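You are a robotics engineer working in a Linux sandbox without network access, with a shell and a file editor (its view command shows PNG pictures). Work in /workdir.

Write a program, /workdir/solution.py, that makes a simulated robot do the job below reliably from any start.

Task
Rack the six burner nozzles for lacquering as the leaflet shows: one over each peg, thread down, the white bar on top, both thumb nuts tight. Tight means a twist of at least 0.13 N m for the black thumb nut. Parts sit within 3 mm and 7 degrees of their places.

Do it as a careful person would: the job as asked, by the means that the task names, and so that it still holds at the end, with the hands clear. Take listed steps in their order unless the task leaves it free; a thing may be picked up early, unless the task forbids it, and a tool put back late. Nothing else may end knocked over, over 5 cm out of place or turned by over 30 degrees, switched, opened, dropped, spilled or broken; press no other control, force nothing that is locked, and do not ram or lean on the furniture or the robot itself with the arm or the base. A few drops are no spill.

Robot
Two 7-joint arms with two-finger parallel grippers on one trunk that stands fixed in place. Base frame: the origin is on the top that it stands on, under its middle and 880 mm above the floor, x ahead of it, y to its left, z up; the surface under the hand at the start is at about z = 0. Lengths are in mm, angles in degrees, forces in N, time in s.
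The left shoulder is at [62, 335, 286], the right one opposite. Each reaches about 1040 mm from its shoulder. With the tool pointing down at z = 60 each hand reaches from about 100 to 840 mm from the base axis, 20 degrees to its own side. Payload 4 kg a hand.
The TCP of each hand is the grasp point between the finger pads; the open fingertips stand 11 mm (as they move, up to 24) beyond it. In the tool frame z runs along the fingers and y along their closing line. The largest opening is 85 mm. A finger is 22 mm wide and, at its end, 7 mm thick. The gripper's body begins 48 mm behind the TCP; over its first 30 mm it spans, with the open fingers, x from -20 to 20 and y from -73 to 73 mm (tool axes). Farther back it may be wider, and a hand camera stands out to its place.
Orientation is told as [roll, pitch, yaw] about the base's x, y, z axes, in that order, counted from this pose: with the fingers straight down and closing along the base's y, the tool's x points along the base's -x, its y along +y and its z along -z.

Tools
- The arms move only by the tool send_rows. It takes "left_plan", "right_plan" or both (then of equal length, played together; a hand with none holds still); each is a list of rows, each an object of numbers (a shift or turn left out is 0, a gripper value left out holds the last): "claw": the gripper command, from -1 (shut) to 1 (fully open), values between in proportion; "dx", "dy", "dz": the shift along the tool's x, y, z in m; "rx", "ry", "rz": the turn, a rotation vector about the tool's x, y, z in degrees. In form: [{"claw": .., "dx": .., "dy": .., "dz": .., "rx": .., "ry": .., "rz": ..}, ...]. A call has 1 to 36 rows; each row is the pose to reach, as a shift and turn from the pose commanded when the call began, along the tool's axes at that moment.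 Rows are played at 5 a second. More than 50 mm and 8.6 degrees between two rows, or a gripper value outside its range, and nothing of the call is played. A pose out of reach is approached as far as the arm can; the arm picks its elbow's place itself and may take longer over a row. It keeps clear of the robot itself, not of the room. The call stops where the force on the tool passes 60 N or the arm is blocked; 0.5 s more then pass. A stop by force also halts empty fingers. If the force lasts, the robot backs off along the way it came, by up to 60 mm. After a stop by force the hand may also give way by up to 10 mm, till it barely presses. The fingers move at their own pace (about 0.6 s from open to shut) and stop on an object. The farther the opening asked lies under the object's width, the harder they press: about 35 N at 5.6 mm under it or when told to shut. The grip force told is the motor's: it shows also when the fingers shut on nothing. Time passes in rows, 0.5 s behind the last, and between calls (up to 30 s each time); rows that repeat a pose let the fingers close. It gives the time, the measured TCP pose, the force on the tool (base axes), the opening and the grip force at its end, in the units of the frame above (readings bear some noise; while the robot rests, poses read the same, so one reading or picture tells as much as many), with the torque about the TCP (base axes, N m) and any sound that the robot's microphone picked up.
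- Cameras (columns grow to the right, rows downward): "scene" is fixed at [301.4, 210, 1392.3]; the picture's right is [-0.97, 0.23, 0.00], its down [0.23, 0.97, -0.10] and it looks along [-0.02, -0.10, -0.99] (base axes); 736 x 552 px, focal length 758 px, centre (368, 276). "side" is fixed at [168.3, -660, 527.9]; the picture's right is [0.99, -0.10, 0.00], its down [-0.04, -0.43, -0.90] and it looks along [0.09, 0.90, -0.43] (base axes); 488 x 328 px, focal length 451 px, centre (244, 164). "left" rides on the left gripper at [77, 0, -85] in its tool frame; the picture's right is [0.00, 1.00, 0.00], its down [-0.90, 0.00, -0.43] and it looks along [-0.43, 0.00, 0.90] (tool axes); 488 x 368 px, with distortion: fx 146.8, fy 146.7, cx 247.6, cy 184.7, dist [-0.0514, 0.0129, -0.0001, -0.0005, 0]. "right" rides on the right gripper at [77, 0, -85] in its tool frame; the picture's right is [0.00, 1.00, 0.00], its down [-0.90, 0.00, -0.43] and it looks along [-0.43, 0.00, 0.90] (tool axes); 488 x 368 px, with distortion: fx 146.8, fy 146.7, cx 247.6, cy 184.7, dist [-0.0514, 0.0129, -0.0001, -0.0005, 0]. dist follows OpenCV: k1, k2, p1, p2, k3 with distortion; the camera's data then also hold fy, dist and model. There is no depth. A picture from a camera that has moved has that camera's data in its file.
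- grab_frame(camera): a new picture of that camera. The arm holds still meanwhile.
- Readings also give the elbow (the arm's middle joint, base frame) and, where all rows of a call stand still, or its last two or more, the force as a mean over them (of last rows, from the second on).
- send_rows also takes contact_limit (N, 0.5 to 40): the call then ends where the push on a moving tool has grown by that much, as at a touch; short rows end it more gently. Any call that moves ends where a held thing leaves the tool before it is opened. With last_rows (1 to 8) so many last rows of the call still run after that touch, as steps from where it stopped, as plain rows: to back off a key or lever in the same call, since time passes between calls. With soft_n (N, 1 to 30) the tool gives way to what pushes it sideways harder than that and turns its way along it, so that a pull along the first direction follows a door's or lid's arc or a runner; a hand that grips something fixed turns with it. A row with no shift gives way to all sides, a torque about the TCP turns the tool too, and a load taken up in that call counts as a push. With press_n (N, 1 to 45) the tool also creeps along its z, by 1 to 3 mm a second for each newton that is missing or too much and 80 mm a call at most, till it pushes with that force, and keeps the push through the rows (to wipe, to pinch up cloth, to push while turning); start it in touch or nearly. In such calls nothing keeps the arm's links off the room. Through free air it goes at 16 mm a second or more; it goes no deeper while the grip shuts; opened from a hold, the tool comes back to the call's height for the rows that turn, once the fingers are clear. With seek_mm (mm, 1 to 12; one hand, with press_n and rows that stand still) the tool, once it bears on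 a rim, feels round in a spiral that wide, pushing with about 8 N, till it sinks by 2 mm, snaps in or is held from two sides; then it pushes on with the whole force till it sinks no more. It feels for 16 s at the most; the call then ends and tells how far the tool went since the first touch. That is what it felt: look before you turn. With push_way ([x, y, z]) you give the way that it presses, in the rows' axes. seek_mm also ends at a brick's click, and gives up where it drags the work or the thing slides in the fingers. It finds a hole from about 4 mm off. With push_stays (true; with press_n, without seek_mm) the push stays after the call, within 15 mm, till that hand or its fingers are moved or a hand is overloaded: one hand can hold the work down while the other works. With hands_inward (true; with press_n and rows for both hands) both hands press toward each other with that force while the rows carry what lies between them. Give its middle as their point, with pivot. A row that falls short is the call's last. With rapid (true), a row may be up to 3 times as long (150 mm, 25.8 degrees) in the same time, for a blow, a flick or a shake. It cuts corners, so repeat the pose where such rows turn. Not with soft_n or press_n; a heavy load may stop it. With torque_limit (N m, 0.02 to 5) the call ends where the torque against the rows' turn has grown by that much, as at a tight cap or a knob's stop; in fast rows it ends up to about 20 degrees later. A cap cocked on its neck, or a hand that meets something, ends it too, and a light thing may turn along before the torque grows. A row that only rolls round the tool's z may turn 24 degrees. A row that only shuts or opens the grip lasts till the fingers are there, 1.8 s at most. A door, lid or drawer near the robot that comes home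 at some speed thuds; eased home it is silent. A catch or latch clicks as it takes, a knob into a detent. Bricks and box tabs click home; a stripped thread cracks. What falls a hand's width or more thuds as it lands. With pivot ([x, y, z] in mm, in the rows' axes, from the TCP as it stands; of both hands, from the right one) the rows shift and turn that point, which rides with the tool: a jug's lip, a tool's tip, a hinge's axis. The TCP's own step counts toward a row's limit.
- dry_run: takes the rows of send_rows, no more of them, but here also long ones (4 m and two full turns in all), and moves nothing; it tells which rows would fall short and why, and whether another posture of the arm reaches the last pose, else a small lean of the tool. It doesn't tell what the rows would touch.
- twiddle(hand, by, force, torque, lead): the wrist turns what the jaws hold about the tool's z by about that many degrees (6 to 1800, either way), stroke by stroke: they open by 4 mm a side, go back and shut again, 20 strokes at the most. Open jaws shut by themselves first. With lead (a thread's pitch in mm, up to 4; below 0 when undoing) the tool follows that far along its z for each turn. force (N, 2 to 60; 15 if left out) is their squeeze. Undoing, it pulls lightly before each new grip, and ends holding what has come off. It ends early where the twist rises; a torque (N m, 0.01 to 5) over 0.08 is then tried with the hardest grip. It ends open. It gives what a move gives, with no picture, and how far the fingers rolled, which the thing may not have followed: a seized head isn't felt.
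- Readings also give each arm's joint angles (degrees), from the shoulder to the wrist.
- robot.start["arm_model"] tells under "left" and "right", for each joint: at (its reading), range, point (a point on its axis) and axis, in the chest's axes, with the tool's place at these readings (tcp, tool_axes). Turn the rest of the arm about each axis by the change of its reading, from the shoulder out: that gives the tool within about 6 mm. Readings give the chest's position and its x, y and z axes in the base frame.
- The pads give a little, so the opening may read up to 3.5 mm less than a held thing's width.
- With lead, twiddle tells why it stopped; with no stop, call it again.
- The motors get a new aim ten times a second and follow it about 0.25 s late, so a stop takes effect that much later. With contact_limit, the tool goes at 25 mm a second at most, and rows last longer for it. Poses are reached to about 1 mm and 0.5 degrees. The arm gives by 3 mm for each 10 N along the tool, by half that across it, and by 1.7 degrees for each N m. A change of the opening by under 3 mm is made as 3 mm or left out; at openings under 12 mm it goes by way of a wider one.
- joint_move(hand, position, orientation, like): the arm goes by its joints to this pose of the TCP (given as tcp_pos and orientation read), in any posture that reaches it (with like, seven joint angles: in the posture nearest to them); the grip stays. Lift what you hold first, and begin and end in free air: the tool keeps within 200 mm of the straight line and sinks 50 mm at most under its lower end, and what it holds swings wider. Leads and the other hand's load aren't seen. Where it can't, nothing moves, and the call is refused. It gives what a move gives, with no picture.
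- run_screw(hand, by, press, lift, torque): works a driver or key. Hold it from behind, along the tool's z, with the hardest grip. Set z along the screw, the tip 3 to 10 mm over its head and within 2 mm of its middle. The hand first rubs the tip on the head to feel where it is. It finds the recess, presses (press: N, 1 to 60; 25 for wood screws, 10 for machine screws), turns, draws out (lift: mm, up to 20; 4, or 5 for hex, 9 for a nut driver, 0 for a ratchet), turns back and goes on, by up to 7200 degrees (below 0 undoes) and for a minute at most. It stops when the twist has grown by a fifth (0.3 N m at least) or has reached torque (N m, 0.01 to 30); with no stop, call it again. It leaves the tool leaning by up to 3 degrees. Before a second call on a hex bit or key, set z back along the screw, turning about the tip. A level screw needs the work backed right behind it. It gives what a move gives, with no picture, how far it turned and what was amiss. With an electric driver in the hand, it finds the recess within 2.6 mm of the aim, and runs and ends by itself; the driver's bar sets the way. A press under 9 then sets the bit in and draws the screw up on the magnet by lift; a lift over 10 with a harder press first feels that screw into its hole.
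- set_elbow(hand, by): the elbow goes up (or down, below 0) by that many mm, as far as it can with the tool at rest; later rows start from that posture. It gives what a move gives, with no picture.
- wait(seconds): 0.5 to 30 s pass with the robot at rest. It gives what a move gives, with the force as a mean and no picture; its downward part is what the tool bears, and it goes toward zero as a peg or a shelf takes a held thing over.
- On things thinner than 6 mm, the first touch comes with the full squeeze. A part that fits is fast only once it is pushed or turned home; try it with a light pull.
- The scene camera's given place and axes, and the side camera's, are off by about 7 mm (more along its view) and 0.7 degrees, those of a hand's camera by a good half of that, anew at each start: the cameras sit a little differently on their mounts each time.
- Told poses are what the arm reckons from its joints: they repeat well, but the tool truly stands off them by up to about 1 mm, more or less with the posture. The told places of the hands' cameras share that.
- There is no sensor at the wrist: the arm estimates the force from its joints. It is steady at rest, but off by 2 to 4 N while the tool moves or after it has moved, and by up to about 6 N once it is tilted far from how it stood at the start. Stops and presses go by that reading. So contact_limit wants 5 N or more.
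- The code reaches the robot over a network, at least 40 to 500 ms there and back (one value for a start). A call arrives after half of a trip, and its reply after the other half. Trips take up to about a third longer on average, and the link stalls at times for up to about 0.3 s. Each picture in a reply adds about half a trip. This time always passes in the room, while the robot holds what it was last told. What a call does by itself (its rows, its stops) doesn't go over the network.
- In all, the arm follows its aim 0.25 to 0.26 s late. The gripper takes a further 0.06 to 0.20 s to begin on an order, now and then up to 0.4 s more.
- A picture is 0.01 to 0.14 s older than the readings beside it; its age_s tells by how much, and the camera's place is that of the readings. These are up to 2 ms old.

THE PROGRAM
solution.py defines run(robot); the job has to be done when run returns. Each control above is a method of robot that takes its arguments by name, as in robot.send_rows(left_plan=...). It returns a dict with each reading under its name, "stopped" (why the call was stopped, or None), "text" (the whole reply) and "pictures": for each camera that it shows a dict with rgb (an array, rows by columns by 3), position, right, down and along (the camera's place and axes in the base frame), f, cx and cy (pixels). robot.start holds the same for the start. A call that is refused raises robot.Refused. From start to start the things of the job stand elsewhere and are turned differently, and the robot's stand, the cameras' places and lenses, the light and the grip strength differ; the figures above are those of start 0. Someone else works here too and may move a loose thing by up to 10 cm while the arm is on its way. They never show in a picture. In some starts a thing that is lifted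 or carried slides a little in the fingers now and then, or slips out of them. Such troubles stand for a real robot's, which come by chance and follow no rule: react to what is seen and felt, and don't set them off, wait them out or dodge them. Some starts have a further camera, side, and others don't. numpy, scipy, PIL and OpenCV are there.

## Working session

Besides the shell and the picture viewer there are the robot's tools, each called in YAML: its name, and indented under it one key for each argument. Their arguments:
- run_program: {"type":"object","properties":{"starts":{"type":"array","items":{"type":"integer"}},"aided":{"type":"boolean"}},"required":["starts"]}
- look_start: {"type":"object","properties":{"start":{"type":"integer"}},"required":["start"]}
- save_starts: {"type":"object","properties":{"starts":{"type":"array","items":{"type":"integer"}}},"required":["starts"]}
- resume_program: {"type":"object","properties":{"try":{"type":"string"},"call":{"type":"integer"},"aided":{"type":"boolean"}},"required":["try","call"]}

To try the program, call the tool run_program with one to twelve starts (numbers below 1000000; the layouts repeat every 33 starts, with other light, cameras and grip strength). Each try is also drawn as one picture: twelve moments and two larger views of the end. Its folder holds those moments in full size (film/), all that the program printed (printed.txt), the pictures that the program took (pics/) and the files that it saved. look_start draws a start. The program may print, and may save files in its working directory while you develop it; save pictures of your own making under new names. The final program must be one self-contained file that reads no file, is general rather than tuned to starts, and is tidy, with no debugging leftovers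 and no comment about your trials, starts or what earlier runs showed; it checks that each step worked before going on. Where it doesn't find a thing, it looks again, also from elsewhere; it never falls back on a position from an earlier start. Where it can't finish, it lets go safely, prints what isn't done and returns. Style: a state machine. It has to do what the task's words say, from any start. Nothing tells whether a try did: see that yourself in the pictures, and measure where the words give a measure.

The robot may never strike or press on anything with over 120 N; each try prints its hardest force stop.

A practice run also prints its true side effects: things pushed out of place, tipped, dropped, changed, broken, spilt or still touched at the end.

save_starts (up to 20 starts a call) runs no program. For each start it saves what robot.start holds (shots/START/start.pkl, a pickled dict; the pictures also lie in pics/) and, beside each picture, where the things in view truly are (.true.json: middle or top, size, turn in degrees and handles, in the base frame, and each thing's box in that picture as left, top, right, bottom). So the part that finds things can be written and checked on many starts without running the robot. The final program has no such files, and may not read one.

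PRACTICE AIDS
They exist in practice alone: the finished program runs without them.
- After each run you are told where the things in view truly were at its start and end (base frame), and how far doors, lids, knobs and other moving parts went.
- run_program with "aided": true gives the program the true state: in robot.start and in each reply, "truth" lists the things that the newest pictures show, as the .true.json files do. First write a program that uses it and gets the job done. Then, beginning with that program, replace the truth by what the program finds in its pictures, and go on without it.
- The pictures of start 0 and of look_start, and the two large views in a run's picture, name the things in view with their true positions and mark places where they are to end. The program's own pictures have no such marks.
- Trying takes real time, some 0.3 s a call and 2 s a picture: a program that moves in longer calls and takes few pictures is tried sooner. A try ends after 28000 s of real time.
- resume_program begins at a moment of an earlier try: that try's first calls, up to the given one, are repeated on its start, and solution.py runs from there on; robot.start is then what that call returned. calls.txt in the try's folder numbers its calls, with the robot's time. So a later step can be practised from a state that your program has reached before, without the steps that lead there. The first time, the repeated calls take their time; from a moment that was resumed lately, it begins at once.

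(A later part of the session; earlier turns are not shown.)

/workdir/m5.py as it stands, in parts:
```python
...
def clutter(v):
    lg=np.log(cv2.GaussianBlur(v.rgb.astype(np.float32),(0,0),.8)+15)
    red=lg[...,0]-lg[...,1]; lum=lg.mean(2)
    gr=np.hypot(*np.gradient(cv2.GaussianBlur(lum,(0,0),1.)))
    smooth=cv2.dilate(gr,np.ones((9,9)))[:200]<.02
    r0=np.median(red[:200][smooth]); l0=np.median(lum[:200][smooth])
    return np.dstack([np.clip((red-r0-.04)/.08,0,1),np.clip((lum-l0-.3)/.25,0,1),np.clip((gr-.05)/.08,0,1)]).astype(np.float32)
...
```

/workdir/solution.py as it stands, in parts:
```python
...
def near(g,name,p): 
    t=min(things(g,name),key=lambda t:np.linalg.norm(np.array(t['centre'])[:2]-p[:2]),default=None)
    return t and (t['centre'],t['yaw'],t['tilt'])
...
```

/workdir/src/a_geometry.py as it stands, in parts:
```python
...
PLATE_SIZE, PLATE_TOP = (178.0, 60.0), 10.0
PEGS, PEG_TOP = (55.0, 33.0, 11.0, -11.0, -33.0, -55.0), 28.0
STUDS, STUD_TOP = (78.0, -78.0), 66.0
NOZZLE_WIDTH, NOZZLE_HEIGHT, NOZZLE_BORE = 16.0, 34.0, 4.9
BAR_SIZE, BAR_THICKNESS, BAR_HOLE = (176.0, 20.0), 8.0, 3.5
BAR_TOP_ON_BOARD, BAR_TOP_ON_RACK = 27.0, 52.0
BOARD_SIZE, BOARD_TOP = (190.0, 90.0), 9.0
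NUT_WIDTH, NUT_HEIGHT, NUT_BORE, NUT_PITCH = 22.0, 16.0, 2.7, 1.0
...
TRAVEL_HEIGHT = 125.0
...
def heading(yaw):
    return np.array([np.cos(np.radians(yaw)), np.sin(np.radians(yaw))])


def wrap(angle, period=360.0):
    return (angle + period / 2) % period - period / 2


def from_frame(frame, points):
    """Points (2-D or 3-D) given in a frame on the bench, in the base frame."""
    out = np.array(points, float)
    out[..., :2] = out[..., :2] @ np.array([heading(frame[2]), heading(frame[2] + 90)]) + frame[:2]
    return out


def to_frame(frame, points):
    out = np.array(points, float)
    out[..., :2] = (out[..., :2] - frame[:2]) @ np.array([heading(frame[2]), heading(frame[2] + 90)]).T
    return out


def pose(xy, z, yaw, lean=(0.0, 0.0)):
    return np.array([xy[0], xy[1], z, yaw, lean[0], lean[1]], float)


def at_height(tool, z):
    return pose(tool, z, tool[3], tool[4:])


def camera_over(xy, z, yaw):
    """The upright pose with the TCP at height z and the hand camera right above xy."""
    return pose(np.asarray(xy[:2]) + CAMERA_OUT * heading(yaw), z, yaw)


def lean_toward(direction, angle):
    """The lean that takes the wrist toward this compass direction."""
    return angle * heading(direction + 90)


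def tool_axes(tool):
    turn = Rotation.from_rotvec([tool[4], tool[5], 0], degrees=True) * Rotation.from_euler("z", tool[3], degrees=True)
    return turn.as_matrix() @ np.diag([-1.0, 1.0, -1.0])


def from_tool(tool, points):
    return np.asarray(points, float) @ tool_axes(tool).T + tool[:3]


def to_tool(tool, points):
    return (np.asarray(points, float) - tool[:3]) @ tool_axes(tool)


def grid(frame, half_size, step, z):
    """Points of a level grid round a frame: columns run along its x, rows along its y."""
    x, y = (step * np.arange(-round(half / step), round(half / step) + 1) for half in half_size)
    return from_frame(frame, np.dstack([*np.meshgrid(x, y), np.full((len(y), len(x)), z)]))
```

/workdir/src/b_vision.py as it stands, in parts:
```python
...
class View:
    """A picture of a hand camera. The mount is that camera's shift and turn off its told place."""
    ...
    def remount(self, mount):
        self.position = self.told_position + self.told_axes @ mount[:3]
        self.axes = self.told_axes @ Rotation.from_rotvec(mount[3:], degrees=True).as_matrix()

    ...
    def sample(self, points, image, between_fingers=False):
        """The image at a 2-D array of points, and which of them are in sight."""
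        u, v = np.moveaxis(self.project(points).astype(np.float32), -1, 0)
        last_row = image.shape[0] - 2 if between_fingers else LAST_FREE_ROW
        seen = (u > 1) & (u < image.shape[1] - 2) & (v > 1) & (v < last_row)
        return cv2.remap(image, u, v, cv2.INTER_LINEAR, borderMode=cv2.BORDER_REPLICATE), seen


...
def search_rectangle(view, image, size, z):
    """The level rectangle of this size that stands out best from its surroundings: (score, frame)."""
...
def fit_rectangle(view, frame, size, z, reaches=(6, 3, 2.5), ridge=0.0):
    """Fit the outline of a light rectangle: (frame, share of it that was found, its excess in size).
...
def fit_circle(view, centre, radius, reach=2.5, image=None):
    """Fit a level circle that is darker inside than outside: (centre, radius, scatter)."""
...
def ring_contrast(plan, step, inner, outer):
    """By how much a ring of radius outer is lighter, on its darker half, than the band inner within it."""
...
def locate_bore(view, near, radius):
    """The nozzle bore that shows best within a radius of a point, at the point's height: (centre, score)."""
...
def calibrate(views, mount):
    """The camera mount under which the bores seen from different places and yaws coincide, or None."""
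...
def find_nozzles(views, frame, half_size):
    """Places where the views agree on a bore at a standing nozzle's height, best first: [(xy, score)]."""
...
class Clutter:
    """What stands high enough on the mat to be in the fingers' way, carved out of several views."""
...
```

View /workdir/v/a.png

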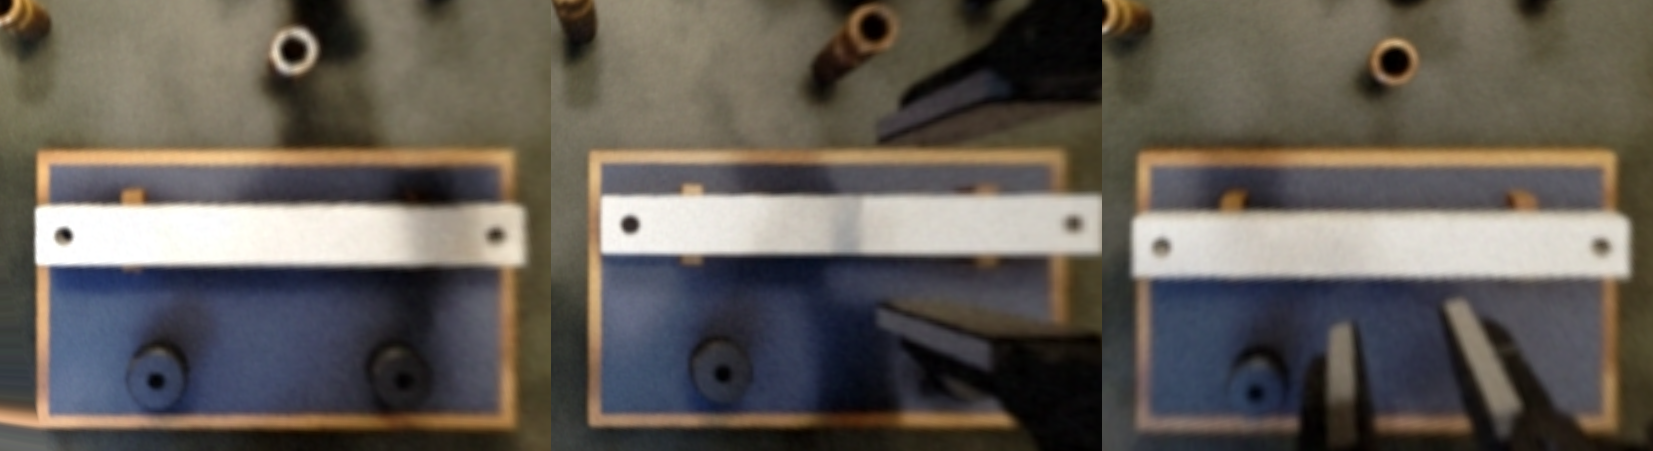

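```bash
cd /workdir && sed -i 's/(190.0, 90.0), 9.0/(180.0, 100.0), 9.0/' src/a_geometry.py && cat >> src/b_vision.py <<'E'


def nut_score(view, points, step, between_fingers=False):
    """How much each point of a grid looks like the black bore in a nut's even, dark top, and where it is in sight."""
    plan, seen = view.sample(points, view.grey, between_fingers)
    seen = ndimage.minimum_filter(seen, round(15 / step))
    return np.minimum(ring_contrast(plan, step, (0, 1.8), 5.0), ring_contrast(plan, step, (0, 1.8), 8.0)) * seen, seen


def locate_nut(view, near, radius):
    points = grid([near[0], near[1], 0], (radius + 12, radius + 12), 0.5, near[2])
    score, _ = nut_score(view, points, 0.5, True)
    score[np.linalg.norm(points - near, axis=2) > radius] = -1
    best = np.unravel_index(score.argmax(), score.shape)
    centre, _, scatter = fit_circle(view, points[best], NUT_BORE)
    sharp = scatter < 0.5 and np.linalg.norm(centre - points[best]) < 1.5
    return centre if sharp else points[best], float(score[best])
E
cat > src/c_hand.py <<'E'


# ------------------------------------------------------------------ motion

class Stuck(Exception):
    """The job can't be taken any further."""


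class Hand:
    """One arm. Rows count from the pose last commanded, so that pose is kept as aim."""

    def __init__(self, robot, side):
        self.robot, self.side = robot, side
        self.reply = robot.wait(seconds=0.5)
        self.mount = np.zeros(6)
        self.aim = np.zeros(6)
        self.trust_reading()

    def reading(self, name):
        return np.array(self.reply[f"{self.side}_{name}"], float)

    @property
    def width(self):
        return float(self.reading("gripper_width"))

    @property
    def measured(self):
        turn = Rotation.from_euler("xyz", self.reading("orientation"), degrees=True)
        up = turn.apply([0, 0, 1])
        lean = lean_toward(np.degrees(np.arctan2(up[1], up[0])), np.degrees(np.arctan2(np.hypot(*up[:2]), up[2])))
        yaw = (Rotation.from_rotvec([*lean, 0], degrees=True).inv() * turn).as_rotvec(degrees=True)[2]
        return np.array([*self.reading("tcp_pos"), self.aim[3] + wrap(yaw - self.aim[3]), *lean])

    def trust_reading(self):
        self.aim, self.variance, self.turns = self.measured, 0.3, 1

    def correct_aim(self, origin):
        """Average the scatter of single landings out of the aim."""
        error, moved = self.measured - self.aim, self.aim - origin
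        if np.linalg.norm(moved[:3]) > 1.5:
            self.variance += (0.0015 * np.linalg.norm(moved[:3])) ** 2
            gain = self.variance / (self.variance + 0.14)
            self.aim[:3] += gain * error[:3]
            self.variance *= 1 - gain
        if np.linalg.norm(moved[3:]) > 1:
            self.turns = min(self.turns + 1, 8)
            self.aim[3:] += error[3:] / self.turns

    def spread(self, path, step, turn):
        """Poses from the aim along a path, at most a step and a turn apart."""
        poses, last = [], self.aim
        for goal in path:
            change = goal - last
            count = int(np.ceil(max(np.linalg.norm(change[:3]) / step, np.linalg.norm(change[3:]) / turn, 1)))
            poses += [last + change * (i + 1) / count for i in range(count)]
            last = goal
        return poses

    def rows(self, poses, width=None):
        axes, rows = tool_axes(self.aim), []
        for tool in poses:
            turn = Rotation.from_matrix(axes.T @ tool_axes(tool)).as_rotvec(degrees=True)
            values = [*to_tool(self.aim, tool[:3]) / 1000, *turn] + ([] if width is None else [width / 42.5 - 1])
            rows.append(dict(zip(("dx", "dy", "dz", "rx", "ry", "rz", "claw"), map(float, values))))
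        return {f"{self.side}_plan": rows}

    def reaches(self, *path):
        try:
            return "every row is in reach" in self.robot.dry_run(**self.rows(self.spread(path, 150, 40)))["text"]
        except self.robot.Refused:
            return False

    def move(self, *path, width=None, step=40.0, turn=8.0, touching=False, **options):
        """Go along a path; returns why the robot stopped short, or None."""
        poses = self.spread(path, step, turn)
        for first in range(0, len(poses), 36):
            origin, part = self.aim, poses[first:first + 36]
            self.reply = self.robot.send_rows(**self.rows(part, width), **options)
            self.aim = part[-1].copy()
            if self.reply["stopped"]:
                self.aim = origin
                fine = np.array([origin] + self.spread(part, 0.1, 0.2))
                gaps = fine - self.measured
                gaps[:, 3] = wrap(gaps[:, 3])
                self.aim = fine[np.linalg.norm(gaps, axis=1).argmin()]
            astray = "out of reach" in self.reply["text"] or np.linalg.norm((self.measured - self.aim)[:3]) > 4
            if astray or "press_n" in options:
                self.trust_reading()
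            elif not (touching or self.reply["stopped"]):
                self.correct_aim(origin)
            if self.reply["stopped"] or (astray and "press_n" not in options):
                return self.reply["stopped"] or "out of reach"
        return None

    def grip(self, width):
        self.move(self.aim, width=width)
        return self.width

    def lower(self, z, step=4.0, limit=8.0):
        """Go down gently; returns whether something stopped the hand."""
        return self.move(at_height(self.aim, z), step=step, touching=True, contact_limit=limit) is not None

    def rise(self, z=TRAVEL_HEIGHT, step=25.0):
        return self.move(at_height(self.aim, z), step=step) if self.aim[2] < z - 1 else None

    def look(self):
        return View(self.robot.grab_frame(camera=self.side)["pictures"][self.side], self.measured, self.mount)
E
cat > src/d_job.py <<'E'


# ----------------------------------------------------------------- the job

# Corners of the hand in its tool frame: camera, knuckles and the box opposite the camera.
HAND_OUTLINE = np.array([(x, side * y, z) for side in (-1, 1) for x, y, z in (
    (97, 0, -80), (97, 22, -80), (97, 22, -125), (60, 42, -80), (20, 64, -48), (-20, 64, -48), (-40, 35, -85),
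    (-53, 20, -85), (-53, 0, -85), (-53, 20, -125))], float)
NOZZLE_GRIP, BAR_GRIP, NUT_GRIP = 10.0, 15.0, 14.0  # from the TCP down to the top of the held part


class Job:
    """The state machine: each state is a method that returns the next state, or None at the end."""

    def __init__(self, robot):
        self.robot = robot
        self.hand, self.other = Hand(robot, "right"), Hand(robot, "left")
        self.rack = self.board = self.bar = None
        self.nozzles, self.clutter = [], None
        self.free_pegs, self.bare_studs = list(PEGS), list(STUDS)
        self.held = None

    # ---- getting about

    def is_clear(self, path):
        """Whether the hand keeps off the tall cleaner that stands behind the parts board."""
        if self.board is None:
            return True
        corners = np.array([from_tool(tool, HAND_OUTLINE) for tool in self.hand.spread(path, 15, 8)])
        x, y, z = np.moveaxis(to_frame(self.board, corners), -1, 0)
        return not np.any((x > -80) & (x < 140) & (y > 68) & (z < 255))

    def route(self, goal, then=()):
        """A clear way to the goal from which the arm also reaches the poses that follow, or None."""
        here = self.hand.aim
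        ways = [[goal], [np.r_[here[:3], goal[3:]], goal], [np.r_[goal[:3], here[3:]], goal]]
        if self.board is not None:
            hub = [*from_frame(self.board, [-50, -110]), max(here[2], goal[2])]
            ways.append([np.r_[hub, here[3:]], np.r_[hub, goal[3:]], goal])
        return next((way for way in ways if self.is_clear([*way, *then]) and self.hand.reaches(*way, *then)), None)

    def travel(self, goals, down_to=None, width=None):
        """Go to the first of the goals that can be reached; returns it, or None."""
        for goal in goals:
            way = self.route(goal, [] if down_to is None else [at_height(goal, down_to)])
            if way:
                stop = self.hand.move(*way, width=width)
                if stop:
                    print("stopped on the way:", stop)
                    return self.travel(goals, down_to, width)
                return goal
        return None

    def yaws(self, yaw, period):
        """The yaws in the wrist's range that equal this one up to a period, nearest to it first."""
        return sorted((y for y in yaw + period * np.arange(-24, 25) if -290 < y < 50), key=lambda y: abs(y - yaw))

    def look_at(self, xy, z, yaw, period=45):
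        if self.travel([camera_over(xy, z, y) for y in self.yaws(yaw, period)]) is None:
            return None
        return self.hand.look()

    def measure_rack(self, yaw=None):
        view = self.look_at(self.rack, TRAVEL_HEIGHT, self.rack[2] if yaw is None else yaw, 90)
        if view is None:
            raise Stuck("the rack is out of reach")
        frame, share, excess = fit_rectangle(view, self.rack, PLATE_SIZE, PLATE_TOP, ridge=14)
        if share < 0.6:
            score, frame = search_rectangle(view, view.lightness, PLATE_SIZE, PLATE_TOP)
            self.rack = np.array([*frame[:2], wrap(frame[2] + 90, 180) - 90])
            note("rack moved", score, frame)
            if score < 0.5:
                raise Stuck("rack lost")
            return self.measure_rack(yaw)
        note("rack", frame, share, excess)
        self.rack = frame
        return view

    # ---- states

    def park_other_arm(self):
        self.other.rise(400, 40)
        self.other.move(pose((150, 720), 400, 40))
        return self.find_fixtures

    def find_fixtures(self):
        best = {}
        self.hand.rise(280, 40)
        for xy in ((320, 130), (320, 260), (320, 0)):
            self.hand.move(camera_over(xy, 280, -90), width=85)
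            view = self.hand.look()
            for name, image, size, z in (("rack", view.lightness, PLATE_SIZE, PLATE_TOP),
                                         ("board", view.blueness, BOARD_SIZE, BOARD_TOP)):
                found = search_rectangle(view, image, size, z)
                note("find " + name, *found)
                best[name] = max(best.get(name, found), found, key=lambda entry: entry[0])
            if min(score for score, _ in best.values()) > 0.6:
                break
        self.board, self.rack = best["board"][1], best["rack"][1]
        self.rack[2] = wrap(self.rack[2] + 90, 180) - 90
        return self.survey

    def survey(self):
        stations = [(50, -85), (50, -190), (50, -295), (-70, -295), (-70, -190), (-70, -85), (-190, -85), (-190, -190),
                    (-190, -295)]
        views = [self.look_at(from_frame(self.board, xy), (140, 115)[i % 2], -200 + 28 * i) for i, xy in enumerate(stations)]
        views = [view for view in views if view]
        if self.clutter is None:
            mount = calibrate(views, self.hand.mount)
            if mount is None:
                raise Stuck("no calibration")
            note("mount", mount)
            self.hand.mount = mount
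            for view in views:
                view.remount(mount)
            view = self.look_at(from_frame(self.board, [0, -25]), TRAVEL_HEIGHT, self.board[2] - 90)
            self.board = search_rectangle(view, view.blueness, BOARD_SIZE, BOARD_TOP)[1]
            note("board", self.board)
            views += [view, self.measure_rack()]
        self.clutter = Clutter(views)
        found = find_nozzles(views, [*from_frame(self.board, [-70, -170]), self.board[2]], (250, 230))
        found = [(xy, score) for xy, score in found if np.any(np.abs(to_frame(self.rack, xy)) > (70, 8))]
        note("nozzles", [np.r_[xy, score] for xy, score in found])
        self.nozzles = [xy for xy, _ in found[:len(self.free_pegs)]]
        return self.pick_nozzle

    def finger_room(self, obstacles, xy, yaw):
        """The distance from the open fingers round xy to the nearest obstacle."""
        local = np.abs(to_frame([*xy[:2], yaw], obstacles[np.linalg.norm(obstacles - xy[:2], axis=1) > 13]))
        outside = np.abs(local - (0, 19)) - (11, 7)
        gaps = np.linalg.norm(np.maximum(outside, 0), axis=1) + np.minimum(outside.max(axis=1), 0)
        return np.sum(np.clip(1 - gaps / 6, 0, 1.5) ** 2)

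    def pick_nozzle(self):
        hand, xy = self.hand, self.nozzles.pop(0)
        obstacles = self.clutter.obstacles(xy)
        yaws = sorted(self.yaws(self.rack[2], 15),
                      key=lambda yaw: self.finger_room(obstacles, xy, yaw) + abs(yaw - self.rack[2]) / 15)
        grip_z = NOZZLE_HEIGHT + NOZZLE_GRIP
        goal = self.travel([pose(xy, 105, yaw) for yaw in yaws[:10]], grip_z, 26)
        if goal is None:
            raise Stuck("a nozzle is out of reach")
        centre, score = locate_bore(hand.look(), np.r_[xy, NOZZLE_HEIGHT], 5)
        note("hover", xy, centre[:2] - xy, score, goal[3], self.finger_room(obstacles, xy, goal[3]))
        if score < 0.4:
            return self.survey
        hand.move(pose(xy, 80, goal[3]))
        if hand.lower(grip_z, 5):
            note("touch", hand.measured)
        hand.grip(0)
        view = hand.look()
        centre, score = locate_bore(view, np.r_[view.tool[:2], NOZZLE_HEIGHT], 5)
        self.held = to_tool(view.tool, centre)
        note("grip", hand.width, self.held, score)
        if abs(hand.width - 15.5) > 2:
            hand.grip(26)
            hand.rise()
            return self.survey
        hand.rise()
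        return self.place_nozzle

    def place_nozzle(self):
        hand = self.hand
        self.measure_rack()
        if hand.width < 5:
            raise Stuck("nozzle lost")
        peg = from_frame(self.rack, [self.free_pegs[0], 0])
        goal = pose(peg + self.held[0] * heading(self.rack[2]), 115, self.rack[2])
        if self.travel([goal], 55) is None:
            raise Stuck("a peg is out of reach")
        hand.move(at_height(goal, 92), step=15)
        view = hand.look()
        centre, score = locate_bore(view, from_tool(view.tool, self.held), 8)
        note("over", hand.width, to_tool(view.tool, centre) - self.held, score)
        if hand.width < 5:
            raise Stuck("nozzle lost")
        hand.lower(54.5, 3)
        note("in", hand.measured - goal * [1, 1, 0, 1, 1, 1], hand.reading("force"))
        if hand.measured[2] > 62:
            hand.look()
            hand.move(hand.aim, hand.aim, hand.aim, press_n=8, seek_mm=4)
            note("seek", hand.measured - goal * [1, 1, 0, 1, 1, 1])
            hand.look()
            if hand.measured[2] > 62:
                raise Stuck("peg missed")
        hand.grip(26)
        hand.rise(105)
        self.free_pegs.pop(0)
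        return self.pick_nozzle if self.free_pegs else self.pick_bar

    def pick_bar(self):
        hand = self.hand
        view = self.look_at(from_frame(self.board, [0, -25]), 105, self.board[2] - 90)
        score, frame = search_rectangle(view, view.lightness, BAR_SIZE, BAR_TOP_ON_BOARD)
        frame, share, excess = fit_rectangle(view, frame, BAR_SIZE, BAR_TOP_ON_BOARD)
        note("bar", score, frame, share, excess)
        if share < 0.6:
            raise Stuck("bar not found")
        grip_z = BAR_TOP_ON_BOARD + BAR_GRIP
        goal = self.travel([pose(frame, 105, yaw) for yaw in self.yaws(frame[2], 180)], grip_z, 32)
        if goal is None:
            raise Stuck("the bar is out of reach")
        hand.move(at_height(goal, 60))
        hand.lower(grip_z, 5)
        hand.grip(0)
        view = hand.look()
        frame[2] = goal[3]
        holes = [fit_circle(view, from_frame(frame, [x, 0, BAR_TOP_ON_BOARD]), BAR_HOLE) for x in (-78, 78)]
        self.held = np.array([to_tool(view.tool, hole[0]) for hole in holes])
        note("bar grip", hand.width, self.held.ravel(), [hole[1:] for hole in holes])
        if abs(hand.width - 20) > 2:
            hand.grip(32)
            hand.rise()
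            return self.pick_bar
        hand.rise()
        return self.place_bar

    def place_bar(self):
        hand = self.hand
        self.measure_rack(self.rack[2] + 90 if hand.aim[3] > self.rack[2] else self.rack[2] - 90)
        yaw = self.rack[2] + np.degrees((self.held[0, 1] - self.held[1, 1]) / 156)
        goal = pose(self.rack[:2] + (self.held[0, 0] - 78) * heading(yaw), 115, yaw)
        if self.travel([goal], 65) is None:
            raise Stuck("the rack is out of reach")
        hand.move(at_height(goal, 98), step=15)
        view = hand.look()
        holes = [fit_circle(view, from_tool(view.tool, hole), BAR_HOLE) for hole in self.held]
        note("bar over", hand.width, (np.array([to_tool(view.tool, hole[0]) for hole in holes]) - self.held).ravel())
        if hand.width < 5:
            raise Stuck("bar lost")
        hand.lower(66, 2)
        note("bar in", hand.measured - goal * [1, 1, 0, 1, 1, 1], hand.reading("force"))
        if hand.measured[2] > 72:
            hand.look()
            hand.move(hand.aim, hand.aim, hand.aim, press_n=8, seek_mm=3)
            note("seek", hand.measured - goal * [1, 1, 0, 1, 1, 1])
            hand.look()
            if hand.measured[2] > 72:
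                raise Stuck("studs missed")
        hand.grip(32)
        hand.rise()
        self.measure_rack()
        return self.pick_nut

    def pick_nut(self):
        hand = self.hand
        view = self.look_at(from_frame(self.board, [0, 10]), 100, self.board[2] - 90)
        x = -45 if len(self.bare_studs) == 2 else 45
        centre, score = locate_nut(view, from_frame(self.board, [x, 28, 25]), 8)
        note("nut", centre, score)
        if score < 0.15:
            raise Stuck("nut not found")
        lean = lean_toward(self.board[2] - 90, 14)
        grip = pose(centre, 25, self.board[2] - 270, lean)
        grip[:3] = from_tool(grip, [0, 0, -NUT_GRIP])
        if self.travel([at_height(grip, 105)], grip[2], 32) is None:
            raise Stuck("a nut is out of reach")
        hand.move(at_height(grip, 60))
        view = hand.look()
        seen, score = locate_nut(view, centre, 5)
        note("nut hover", seen - centre, score)
        hand.lower(grip[2], 5)
        hand.grip(0)
        view = hand.look()
        seen, score = locate_nut(view, centre, 5)
        self.held = to_tool(view.tool, centre) * [1, 0, 1]
        note("nut grip", hand.width, self.held, to_tool(view.tool, seen), score)
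        if abs(hand.width - 22) > 2:
            raise Stuck("nut missed")
        self.nut_grip = grip
        hand.rise()
        return self.place_nut

    def place_nut(self):
        hand = self.hand
        self.measure_rack(self.rack[2] - 180)
        stud = from_frame(self.rack, [self.bare_studs[0], 0, STUD_TOP + NUT_HEIGHT])
        goal = np.r_[stud, self.nut_grip[3:]]
        goal[:3] = from_tool(goal, -self.held)
        if self.travel([at_height(goal, 120)], 88) is None:
            raise Stuck("a stud is out of reach")
        hand.move(at_height(goal, goal[2] + 8), step=15)
        view = hand.look()
        seen, score = locate_nut(view, from_tool(view.tool, self.held), 6)
        note("nut over", hand.width, to_tool(view.tool, seen), score)
        if hand.width < 5:
            raise Stuck("nut lost")
        hand.lower(goal[2] - 9, 1.5, 7)
        note("nut on", hand.measured - goal, hand.reading("force"))
        if hand.measured[2] > goal[2] - 2:
            hand.look()
            hand.move(hand.aim, hand.aim, hand.aim, press_n=8, seek_mm=3, push_way=list(tool_axes(hand.aim)[2] * -1))
            note("seek", hand.measured - goal)
        hand.grip(32)
        return self.tighten_nut

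    def tighten_nut(self):
        hand = self.hand
        stud = from_frame(self.rack, [self.bare_studs[0], 0])
        hand.rise(105)
        hand.move(pose(stud, 105, hand.aim[3]))
        view = hand.look()
        note("nut height", *locate_nut(view, np.r_[stud, 74], 6))
        low = high = hand.aim[3]
        while high < 50 and self.is_clear([pose(stud, 82, high + 24)]) and hand.reaches(pose(stud, 82, high + 30)):
            high += 24
        hand.move(pose(stud, 88, high), turn=8)
        done = 0
        while done < 2800:
            z = max(88 - done / 360, 81)
            hand.grip(20.5)
            force = hand.reading("grasp_force")
            hand.move(pose(hand.aim, max(z - (high - low) / 360, 81), low, hand.aim[4:]), turn=23.5, touching=True)
            done += high - low
            note("stroke", done, hand.width, force, hand.reading("moment")[2], hand.reading("force"))
            hand.grip(30)
            hand.move(pose(hand.aim, hand.aim[2], high, hand.aim[4:]), turn=23.5, touching=True)
        hand.move(pose(hand.aim, hand.aim[2], (low + high) / 2, hand.aim[4:]), turn=23.5, touching=True)
        view = hand.look()
        hand.reply = self.robot.twiddle(hand="right", by=120, force=15, torque=0.2, lead=NUT_PITCH)
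        hand.trust_reading()
        note("twiddle", hand.reply["text"][-300:], hand.aim)
        hand.grip(32)
        hand.rise()
        self.measure_rack()
        self.bare_studs.pop(0)
        return self.pick_nut if self.bare_studs else None


def run(robot):
    job = Job(robot)
    state = job.park_other_arm
    try:
        while state:
            state = state()
    except Stuck as reason:
        print("Not done:", reason)
        job.hand.rise(200)
        job.hand.look()
E
cat > src/z_dev.py <<'E'


import pickle as _pickle, time as _time, traceback as _tb
_LOG = []
def note(tag, *values): _LOG.append(dict(call='note', tag=tag, values=_pickle.loads(_pickle.dumps(values))))
class _Proxy:
    def __init__(s, robot): s._r = robot; s.start = robot.start; s.Refused = robot.Refused
    def __getattr__(s, name):
        def call(**kw):
            r = getattr(s._r, name)(**kw); e = {k: v for k, v in r.items() if k != 'pictures'}
            e['pictures'] = {c: dict(p, rgb=cv2.imencode('.png', p['rgb'])[1]) for c, p in (r.get('pictures') or {}).items()}
            _LOG.append(dict(e, call=name, kw=kw)); return r
        return call
_run = run
def run(robot):
    try: _run(_Proxy(robot))
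    except Exception: print(_tb.format_exc()[-700:])
    finally: _pickle.dump(_LOG, open('log.pkl', 'wb'))
E
cat > build.sh <<'E'
#!/bin/sh
cd /workdir; cat src/[a-y]_*.py src/z_dev.py > solution.py; python -c "import solution"
E
chmod +x build.sh; ./build.sh
cat > lg.py <<'E'
import pickle,sys,glob,numpy as np,cv2
np.set_printoptions(suppress=True,linewidth=250,precision=2)
def path(run,st): return glob.glob(f'/workdir/runs/{int(run):03d}_start{st}/log.pkl')[0]
def load(run,st): return pickle.load(open(path(run,st),'rb'))
def starts(run): return sorted(int(p.split('start')[1].split('/')[0]) for p in glob.glob(f'/workdir/runs/{int(run):03d}_start*/log.pkl'))
def pic(e):
    p=next(iter(e['pictures'].values())); return dict(p,rgb=cv2.imdecode(p['rgb'],1))
def fmt(v):
    if isinstance(v,str): return v.replace('\n','|')
    if isinstance(v,(list,tuple)): return '('+' '.join(map(fmt,v))+')'
    if isinstance(v,np.ndarray) and v.ndim: return '['+' '.join(map(fmt,v))+']'
    if v is None or isinstance(v,(bool,np.bool_)): return str(v)
    return ('%.2f'%v if abs(v)<3 else '%.1f'%v).rstrip('0').rstrip('.')
KINDS={'burner nozzle':'nz','steel lacquering rack':'rack','white keeper bar':'bar','black thumb nut':'nut'}
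def held(e,tcp):
    out=[]
    for t in e.get('truth') or []:
        if t['name'] in KINDS and (np.linalg.norm(np.array(t['centre'])-tcp)<45 or t['tilt']>3): out.append('%s%s y%d t%d'%(KINDS[t['name']],fmt(np.array(t['centre'])-tcp),t['yaw'],t['tilt']))
    return ' '.join(out)
def show(run,st,tags=None,lo=0,hi=10**9):
    tcp=None
    for i,e in enumerate(load(run,st)):
        if 'right_tcp_pos' in e: tcp=np.array(e['right_tcp_pos']); clock=e['clock']
        if not lo<=i<=hi: continue
        if e['call']=='note':
            if not tags or any(e['tag'].startswith(t) for t in tags): print(i,'%.0fs'%clock,e['tag'],*map(fmt,e['values']))
        elif e['call']=='grab_frame':
            if (not tags or 'pic' in tags) and held(e,tcp): print(i,'  pic',held(e,tcp))
        elif e.get('stopped') and (not tags or 'stop' in tags): print(i,'  STOP',e['stopped'][:70],fmt(tcp))
if __name__=='__main__':
    a=sys.argv
    for st in (starts(a[1]) if a[2]=='all' else a[2].split(',')):
        print('==',st); show(a[1],st,a[3].split(',') if len(a)>3 and a[3] else None,*map(int,a[4:6]))
E
```

```text
(no output)
```

run_program:
  starts: [1,2,3,4,5,6]
  aided: true

```text
start 1: the program ran to its end; ended at 145 s after 148 calls; force stops 0; side effects: none; picture: runs/013_start1/film.png
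truly, at the start (base frame, mm): steel lacquering rack middle [225.0, 141.0, 33.0], turned -77.0 degrees; burner nozzle middle [468.0, 48.0, 17.0], turned 103.0 degrees; burner nozzle middle [376.0, 104.0, 17.0], turned -87.0 degrees; burner nozzle middle [330.0, 16.0, 17.0], turned -78.0 degrees; burner nozzle middle [456.0, 85.0, 17.0], turned 130.0 degrees; burner nozzle middle [310.0, 82.0, 17.0], turned -143.0 degrees; burner nozzle middle [222.0, 8.0, 17.0], turned -157.0 degrees; white keeper bar middle [387.0, 173.0, 23.0], turned 17.0 degrees; black thumb nut middle [329.0, 211.0, 17.0], turned 107.0 degrees; black thumb nut middle [415.0, 237.0, 17.0], turned 107.0 degrees; cleaner lid middle [361.0, 418.0, 223.0], turned -80.0 degrees; ultrasonic cleaner plug middle [647.0, 511.0, 170.0], turned -80.0 degrees; air chamber middle [420.0, 31.0, 21.0], turned -152.0 degrees; ultrasonic cleaner middle [361.0, 418.0, 105.0], turned -80.0 degrees; air chamber middle [433.0, -9.0, 21.0], turned 12.0 degrees; air chamber middle [413.0, 68.0, 21.0], turned -72.0 degrees
truly, at the end (base frame, mm): steel lacquering rack middle [225.0, 141.0, 33.0], turned -77.0 degrees; burner nozzle middle [212.0, 194.0, 28.0], turned 103.0 degrees; burner nozzle middle [227.0, 131.0, 28.0], turned -87.0 degrees; burner nozzle middle [218.0, 174.0, 28.0], turned -78.0 degrees; burner nozzle middle [232.0, 109.0, 28.0], turned 116.0 degrees; burner nozzle middle [237.0, 88.0, 28.0], turned -144.0 degrees; burner nozzle middle [222.0, 152.0, 28.0], turned -157.0 degrees; white keeper bar middle [387.0, 173.0, 23.0], turned 17.0 degrees; black thumb nut middle [329.0, 211.0, 17.0], turned 107.0 degrees; black thumb nut middle [415.0, 237.0, 17.0], turned 107.0 degrees; cleaner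 timer middle [279.0, 329.0, 61.0], turned to 0.0 degrees (shut 0.0, open 270.0); wire basket middle [194.0, 346.0, 47.0], turned -80.0 degrees; nozzle rack parts board middle [380.0, 197.0, 10.0], turned 17.0 degrees; threaded pipe nipple middle [277.0, -10.0, 6.0], turned -62.0 degrees; domed cap middle [383.0, 42.0, 15.0], turned -160.0 degrees; air chamber middle [413.0, 68.0, 21.0], turned -72.0 degrees
truly, parts that move: cleaner timer turns from 0 (shut) to 270 (open) degrees: 0 at the start, 0 to 0 on the way, 0 at the end
Traceback (most recent call last):
  File "solution.py", line 818, in run
    try: _run(_Proxy(robot))
         ~~~~^^^^^^^^^^^^^^^
  File "solution.py", line 798, in run
    state = state()
  File "solution.py", line 657, in pick_bar
    score, frame = search_rectangle(view, view.lightness, BAR_SIZE, BAR_TOP_ON_BOARD)
                                          ^^^^^^^^^^^^^^
AttributeError: 'NoneType' object has no attribute 'lightness'

start 2: the program ran to its end; ended at 588 s after 438 calls; force stops 0; side effects: none; picture: runs/013_start2/film.png
truly, at the start (base frame, mm): steel lacquering rack middle [231.0, 144.0, 33.0], turned -92.0 degrees; burner nozzle middle [438.0, 41.0, 17.0], turned -37.0 degrees; burner nozzle middle [168.0, 28.0, 17.0], turned -177.0 degrees; burner nozzle middle [171.0, 103.0, 17.0], turned -65.0 degrees; burner nozzle middle [300.0, 83.0, 17.0], turned 157.0 degrees; burner nozzle middle [446.0, -17.0, 17.0], turned -83.0 degrees; burner nozzle middle [319.0, -60.0, 17.0], turned -93.0 degrees; white keeper bar middle [376.0, 156.0, 23.0], turned -8.0 degrees; black thumb nut middle [339.0, 214.0, 17.0], turned 82.0 degrees; black thumb nut middle [428.0, 202.0, 17.0], turned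 82.0 degrees; cleaner lid middle [415.0, 403.0, 223.0], turned -92.0 degrees; lid middle [402.0, 608.0, 164.0], turned -92.0 degrees; air chamber middle [390.0, 12.0, 21.0], turned -164.0 degrees; air chamber middle [394.0, -30.0, 21.0], turned 0.0 degrees; ultrasonic cleaner middle [415.0, 403.0, 105.0], turned -92.0 degrees; air chamber middle [391.0, 50.0, 21.0], turned -84.0 degrees
truly, at the end (base frame, mm): steel lacquering rack middle [228.0, 141.0, 33.0], turned -93.0 degrees; burner nozzle middle [231.0, 195.0, 28.0], turned -38.0 degrees; burner nozzle middle [230.0, 174.0, 28.0], turned -178.0 degrees; burner nozzle middle [228.0, 152.0, 28.0], turned -66.0 degrees; burner nozzle middle [226.0, 108.0, 28.0], turned 155.0 degrees; burner nozzle middle [226.0, 86.0, 28.0], turned -92.0 degrees; burner nozzle middle [227.0, 129.0, 28.0], turned -94.0 degrees; white keeper bar middle [229.0, 140.0, 48.0], turned -93.0 degrees; black thumb nut middle [224.0, 63.0, 60.0], turned -86.0 degrees; black thumb nut middle [232.0, 219.0, 61.0], turned 96.0 degrees; threaded pipe nipple middle [241.0, 3.0, 6.0], turned -75.0 degrees; threaded pipe nipple middle [249.0, -11.0, 6.0], turned -82.0 degrees; threaded pipe nipple middle [199.0, -13.0, 6.0], turned -79.0 degrees; threaded pipe nipple middle [252.0, -23.0, 6.0], turned -83.0 degrees; threaded pipe nipple middle [204.0, -25.0, 6.0], turned -79.0 degrees; threaded pipe nipple middle [209.0, -37.0, 6.0], turned -79.0 degrees
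truly, parts that move: cleaner timer turns from 0 (shut) to 270 (open) degrees: 0 at the start, 0 to 0 on the way, 0 at the end

start 3: the program ran to its end; ended at 769 s after 469 calls; force stops 0; side effects: none; picture: runs/013_start3/film.png
truly, at the start (base frame, mm): steel lacquering rack middle [235.0, 73.0, 33.0], turned -87.0 degrees; burner nozzle middle [359.0, 22.0, 17.0], turned 90.0 degrees; burner nozzle middle [502.0, -92.0, 17.0], turned -165.0 degrees; burner nozzle middle [175.0, 63.0, 17.0], turned 62.0 degrees; burner nozzle middle [319.0, -75.0, 17.0], turned 177.0 degrees; burner nozzle middle [400.0, 43.0, 17.0], turned -23.0 degrees; burner nozzle middle [301.0, 18.0, 17.0], turned -146.0 degrees; white keeper bar middle [381.0, 102.0, 23.0], turned 4.0 degrees; black thumb nut middle [332.0, 152.0, 17.0], turned 94.0 degrees; black thumb nut middle [422.0, 159.0, 17.0], turned 94.0 degrees; cleaner lid middle [398.0, 345.0, 223.0], turned -87.0 degrees; ultrasonic cleaner middle [398.0, 345.0, 105.0], turned -87.0 degrees; cleaner timer middle [304.0, 269.0, 61.0], turned to 0.0 degrees (shut 0.0, open 270.0); air chamber middle [414.0, -124.0, 21.0], turned -32.0 degrees; air chamber middle [410.0, -88.0, 21.0], turned 5.0 degrees; air chamber middle [415.0, -168.0, 21.0], turned -120.0 degrees
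truly, at the end (base frame, mm): steel lacquering rack middle [235.0, 72.0, 33.0], turned -88.0 degrees; burner nozzle middle [233.0, 105.0, 28.0], turned 90.0 degrees; burner nozzle middle [237.0, 17.0, 28.0], turned 119.0 degrees; burner nozzle middle [233.0, 126.0, 28.0], turned 61.0 degrees; burner nozzle middle [234.0, 82.0, 28.0], turned 177.0 degrees; burner nozzle middle [235.0, 60.0, 28.0], turned -23.0 degrees; burner nozzle middle [236.0, 39.0, 28.0], turned -147.0 degrees; white keeper bar middle [235.0, 71.0, 48.0], turned -88.0 degrees; black thumb nut middle [237.0, -6.0, 60.0], turned -151.0 degrees; black thumb nut middle [232.0, 150.0, 61.0], turned 156.0 degrees; threaded pipe nipple middle [256.0, -67.0, 6.0], turned -70.0 degrees; threaded pipe nipple middle [265.0, -80.0, 6.0], turned -78.0 degrees; threaded pipe nipple middle [215.0, -86.0, 6.0], turned -74.0 degrees; threaded pipe nipple middle [269.0, -92.0, 6.0], turned -78.0 degrees; threaded pipe nipple middle [220.0, -97.0, 6.0], turned -74.0 degrees; threaded pipe nipple middle [272.0, -105.0, 6.0], turned -78.0 degrees
truly, parts that move: cleaner timer turns from 0 (shut) to 270 (open) degrees: 0 at the start, 0 to 0 on the way, 0 at the end

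start 4: the program ran to its end; ended at 532 s after 386 calls; force stops 0; side effects: none; picture: runs/013_start4/film.png
truly, at the start (base frame, mm): steel lacquering rack middle [246.0, 36.0, 33.0], turned -89.0 degrees; burner nozzle middle [373.0, -18.0, 17.0], turned 22.0 degrees; burner nozzle middle [457.0, -38.0, 17.0], turned 152.0 degrees; burner nozzle middle [450.0, -72.0, 17.0], turned -87.0 degrees; burner nozzle middle [324.0, -129.0, 17.0], turned -96.0 degrees; burner nozzle middle [330.0, -168.0, 17.0], turned -100.0 degrees; burner nozzle middle [444.0, -120.0, 17.0], turned -105.0 degrees; white keeper bar middle [406.0, 37.0, 23.0], turned -10.0 degrees; black thumb nut middle [370.0, 97.0, 17.0], turned 80.0 degrees; black thumb nut middle [459.0, 81.0, 17.0], turned 80.0 degrees; cleaner lid middle [476.0, 279.0, 223.0], turned -100.0 degrees; 17 mm spanner middle [672.0, -164.0, 408.0], turned 157.0 degrees; 19 mm spanner middle [634.0, -390.0, 399.0], turned 158.0 degrees; nozzle rack leaflet middle [599.0, -125.0, 115.0], turned -102.0 degrees; ultrasonic cleaner middle [476.0, 279.0, 105.0], turned -100.0 degrees; air chamber middle [385.0, -226.0, 21.0], turned -133.0 degrees
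truly, at the end (base frame, mm): steel lacquering rack middle [245.0, 34.0, 33.0], turned -89.0 degrees; burner nozzle middle [245.0, 23.0, 28.0], turned 22.0 degrees; burner nozzle middle [244.0, 89.0, 28.0], turned 152.0 degrees; burner nozzle middle [245.0, 67.0, 28.0], turned -87.0 degrees; burner nozzle middle [245.0, 1.0, 28.0], turned -156.0 degrees; burner nozzle middle [244.0, 44.0, 28.0], turned -100.0 degrees; burner nozzle middle [246.0, -21.0, 28.0], turned -137.0 degrees; white keeper bar middle [245.0, 33.0, 48.0], turned -89.0 degrees; black thumb nut middle [246.0, -44.0, 60.0], turned -138.0 degrees; black thumb nut middle [243.0, 112.0, 61.0], turned 142.0 degrees; threaded pipe nipple middle [251.0, -94.0, 6.0], turned -82.0 degrees; threaded pipe nipple middle [257.0, -109.0, 6.0], turned -90.0 degrees; threaded pipe nipple middle [207.0, -104.0, 6.0], turned -86.0 degrees; threaded pipe nipple middle [259.0, -122.0, 6.0], turned -90.0 degrees; threaded pipe nipple middle [210.0, -116.0, 6.0], turned -86.0 degrees; threaded pipe nipple middle [258.0, -135.0, 6.0], turned -90.0 degrees
truly, parts that move: cleaner timer turns from 0 (shut) to 270 (open) degrees: 0 at the start, 0 to 0 on the way, 0 at the end

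start 5: the program ran to its end; ended at 622 s after 435 calls; force stops 0; side effects: none; picture: runs/013_start5/film.png
truly, at the start (base frame, mm): steel lacquering rack middle [219.0, 168.0, 33.0], turned -88.0 degrees; burner nozzle middle [159.0, 139.0, 17.0], turned -123.0 degrees; burner nozzle middle [159.0, 86.0, 17.0], turned -147.0 degrees; burner nozzle middle [401.0, 133.0, 17.0], turned -93.0 degrees; burner nozzle middle [295.0, 57.0, 17.0], turned 14.0 degrees; burner nozzle middle [302.0, 107.0, 17.0], turned 31.0 degrees; burner nozzle middle [158.0, 177.0, 17.0], turned -104.0 degrees; white keeper bar middle [370.0, 202.0, 23.0], turned 2.0 degrees; black thumb nut middle [324.0, 254.0, 17.0], turned 92.0 degrees; black thumb nut middle [414.0, 256.0, 17.0], turned 92.0 degrees; lid middle [361.0, 642.0, 164.0], turned -88.0 degrees; cleaner lid middle [386.0, 437.0, 223.0], turned -88.0 degrees; air chamber middle [392.0, 4.0, 21.0], turned 4.0 degrees; air chamber middle [386.0, 46.0, 21.0], turned -160.0 degrees; air chamber middle [395.0, -32.0, 21.0], turned -33.0 degrees; air chamber middle [384.0, 84.0, 21.0], turned -80.0 degrees
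truly, at the end (base frame, mm): steel lacquering rack middle [218.0, 168.0, 33.0], turned -89.0 degrees; burner nozzle middle [217.0, 201.0, 28.0], turned -124.0 degrees; burner nozzle middle [218.0, 179.0, 28.0], turned -148.0 degrees; burner nozzle middle [218.0, 135.0, 28.0], turned -93.0 degrees; burner nozzle middle [217.0, 223.0, 28.0], turned 13.0 degrees; burner nozzle middle [219.0, 114.0, 28.0], turned 31.0 degrees; burner nozzle middle [218.0, 157.0, 28.0], turned -105.0 degrees; white keeper bar middle [219.0, 167.0, 48.0], turned -89.0 degrees; black thumb nut middle [220.0, 90.0, 60.0], turned -152.0 degrees; black thumb nut middle [217.0, 246.0, 61.0], turned 159.0 degrees; threaded pipe nipple middle [237.0, 27.0, 6.0], turned -71.0 degrees; threaded pipe nipple middle [246.0, 14.0, 6.0], turned -79.0 degrees; threaded pipe nipple middle [197.0, 9.0, 6.0], turned -75.0 degrees; threaded pipe nipple middle [251.0, 2.0, 6.0], turned -79.0 degrees; threaded pipe nipple middle [202.0, -2.0, 6.0], turned -75.0 degrees; threaded pipe nipple middle [253.0, -11.0, 6.0], turned -79.0 degrees
truly, parts that move: cleaner timer turns from 0 (shut) to 270 (open) degrees: 0 at the start, 0 to 0 on the way, 0 at the end

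start 6: the program ran to its end; ended at 49 s after 35 calls; force stops 0; side effects: none; picture: runs/013_start6/film.png
truly, at the start (base frame, mm): steel lacquering rack middle [206.0, 79.0, 33.0], turned -90.0 degrees; burner nozzle middle [110.0, 59.0, 17.0], turned 12.0 degrees; burner nozzle middle [277.0, 45.0, 17.0], turned -35.0 degrees; burner nozzle middle [430.0, -164.0, 17.0], turned 17.0 degrees; burner nozzle middle [447.0, -80.0, 17.0], turned -179.0 degrees; burner nozzle middle [338.0, 37.0, 17.0], turned 74.0 degrees; burner nozzle middle [284.0, -40.0, 17.0], turned 0.0 degrees; white keeper bar middle [362.0, 102.0, 23.0], turned -1.0 degrees; black thumb nut middle [318.0, 156.0, 17.0], turned 89.0 degrees; black thumb nut middle [408.0, 155.0, 17.0], turned 89.0 degrees; cleaner lid middle [388.0, 337.0, 223.0], turned -91.0 degrees; 17 mm spanner middle [649.0, -71.0, 408.0], turned 166.0 degrees; ultrasonic cleaner middle [388.0, 337.0, 105.0], turned -91.0 degrees; nozzle rack leaflet middle [564.0, -70.0, 115.0], turned -89.0 degrees; ultrasonic cleaner plug middle [686.0, 374.0, 170.0], turned -91.0 degrees; 19 mm spanner middle [647.0, -299.0, 399.0], turned 167.0 degrees
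truly, at the end (base frame, mm): steel lacquering rack middle [206.0, 79.0, 33.0], turned -90.0 degrees; burner nozzle middle [110.0, 59.0, 17.0], turned 12.0 degrees; burner nozzle middle [277.0, 45.0, 17.0], turned -35.0 degrees; burner nozzle middle [430.0, -164.0, 17.0], turned 17.0 degrees; burner nozzle middle [447.0, -80.0, 17.0], turned -179.0 degrees; burner nozzle middle [338.0, 37.0, 17.0], turned 74.0 degrees; burner nozzle middle [284.0, -40.0, 17.0], turned 0.0 degrees; white keeper bar middle [362.0, 102.0, 23.0], turned -1.0 degrees; black thumb nut middle [318.0, 156.0, 17.0], turned 89.0 degrees; black thumb nut middle [408.0, 155.0, 17.0], turned 89.0 degrees; threaded pipe nipple middle [246.0, -130.0, 6.0], turned -81.0 degrees; threaded pipe nipple middle [249.0, -142.0, 6.0], turned -81.0 degrees; threaded pipe nipple middle [244.0, -117.0, 6.0], turned -82.0 degrees; threaded pipe nipple middle [251.0, -155.0, 6.0], turned -79.0 degrees; threaded pipe nipple middle [237.0, -105.0, 6.0], turned -81.0 degrees; threaded pipe nipple middle [256.0, -167.0, 6.0], turned -78.0 degrees
Not done: no calibration
```

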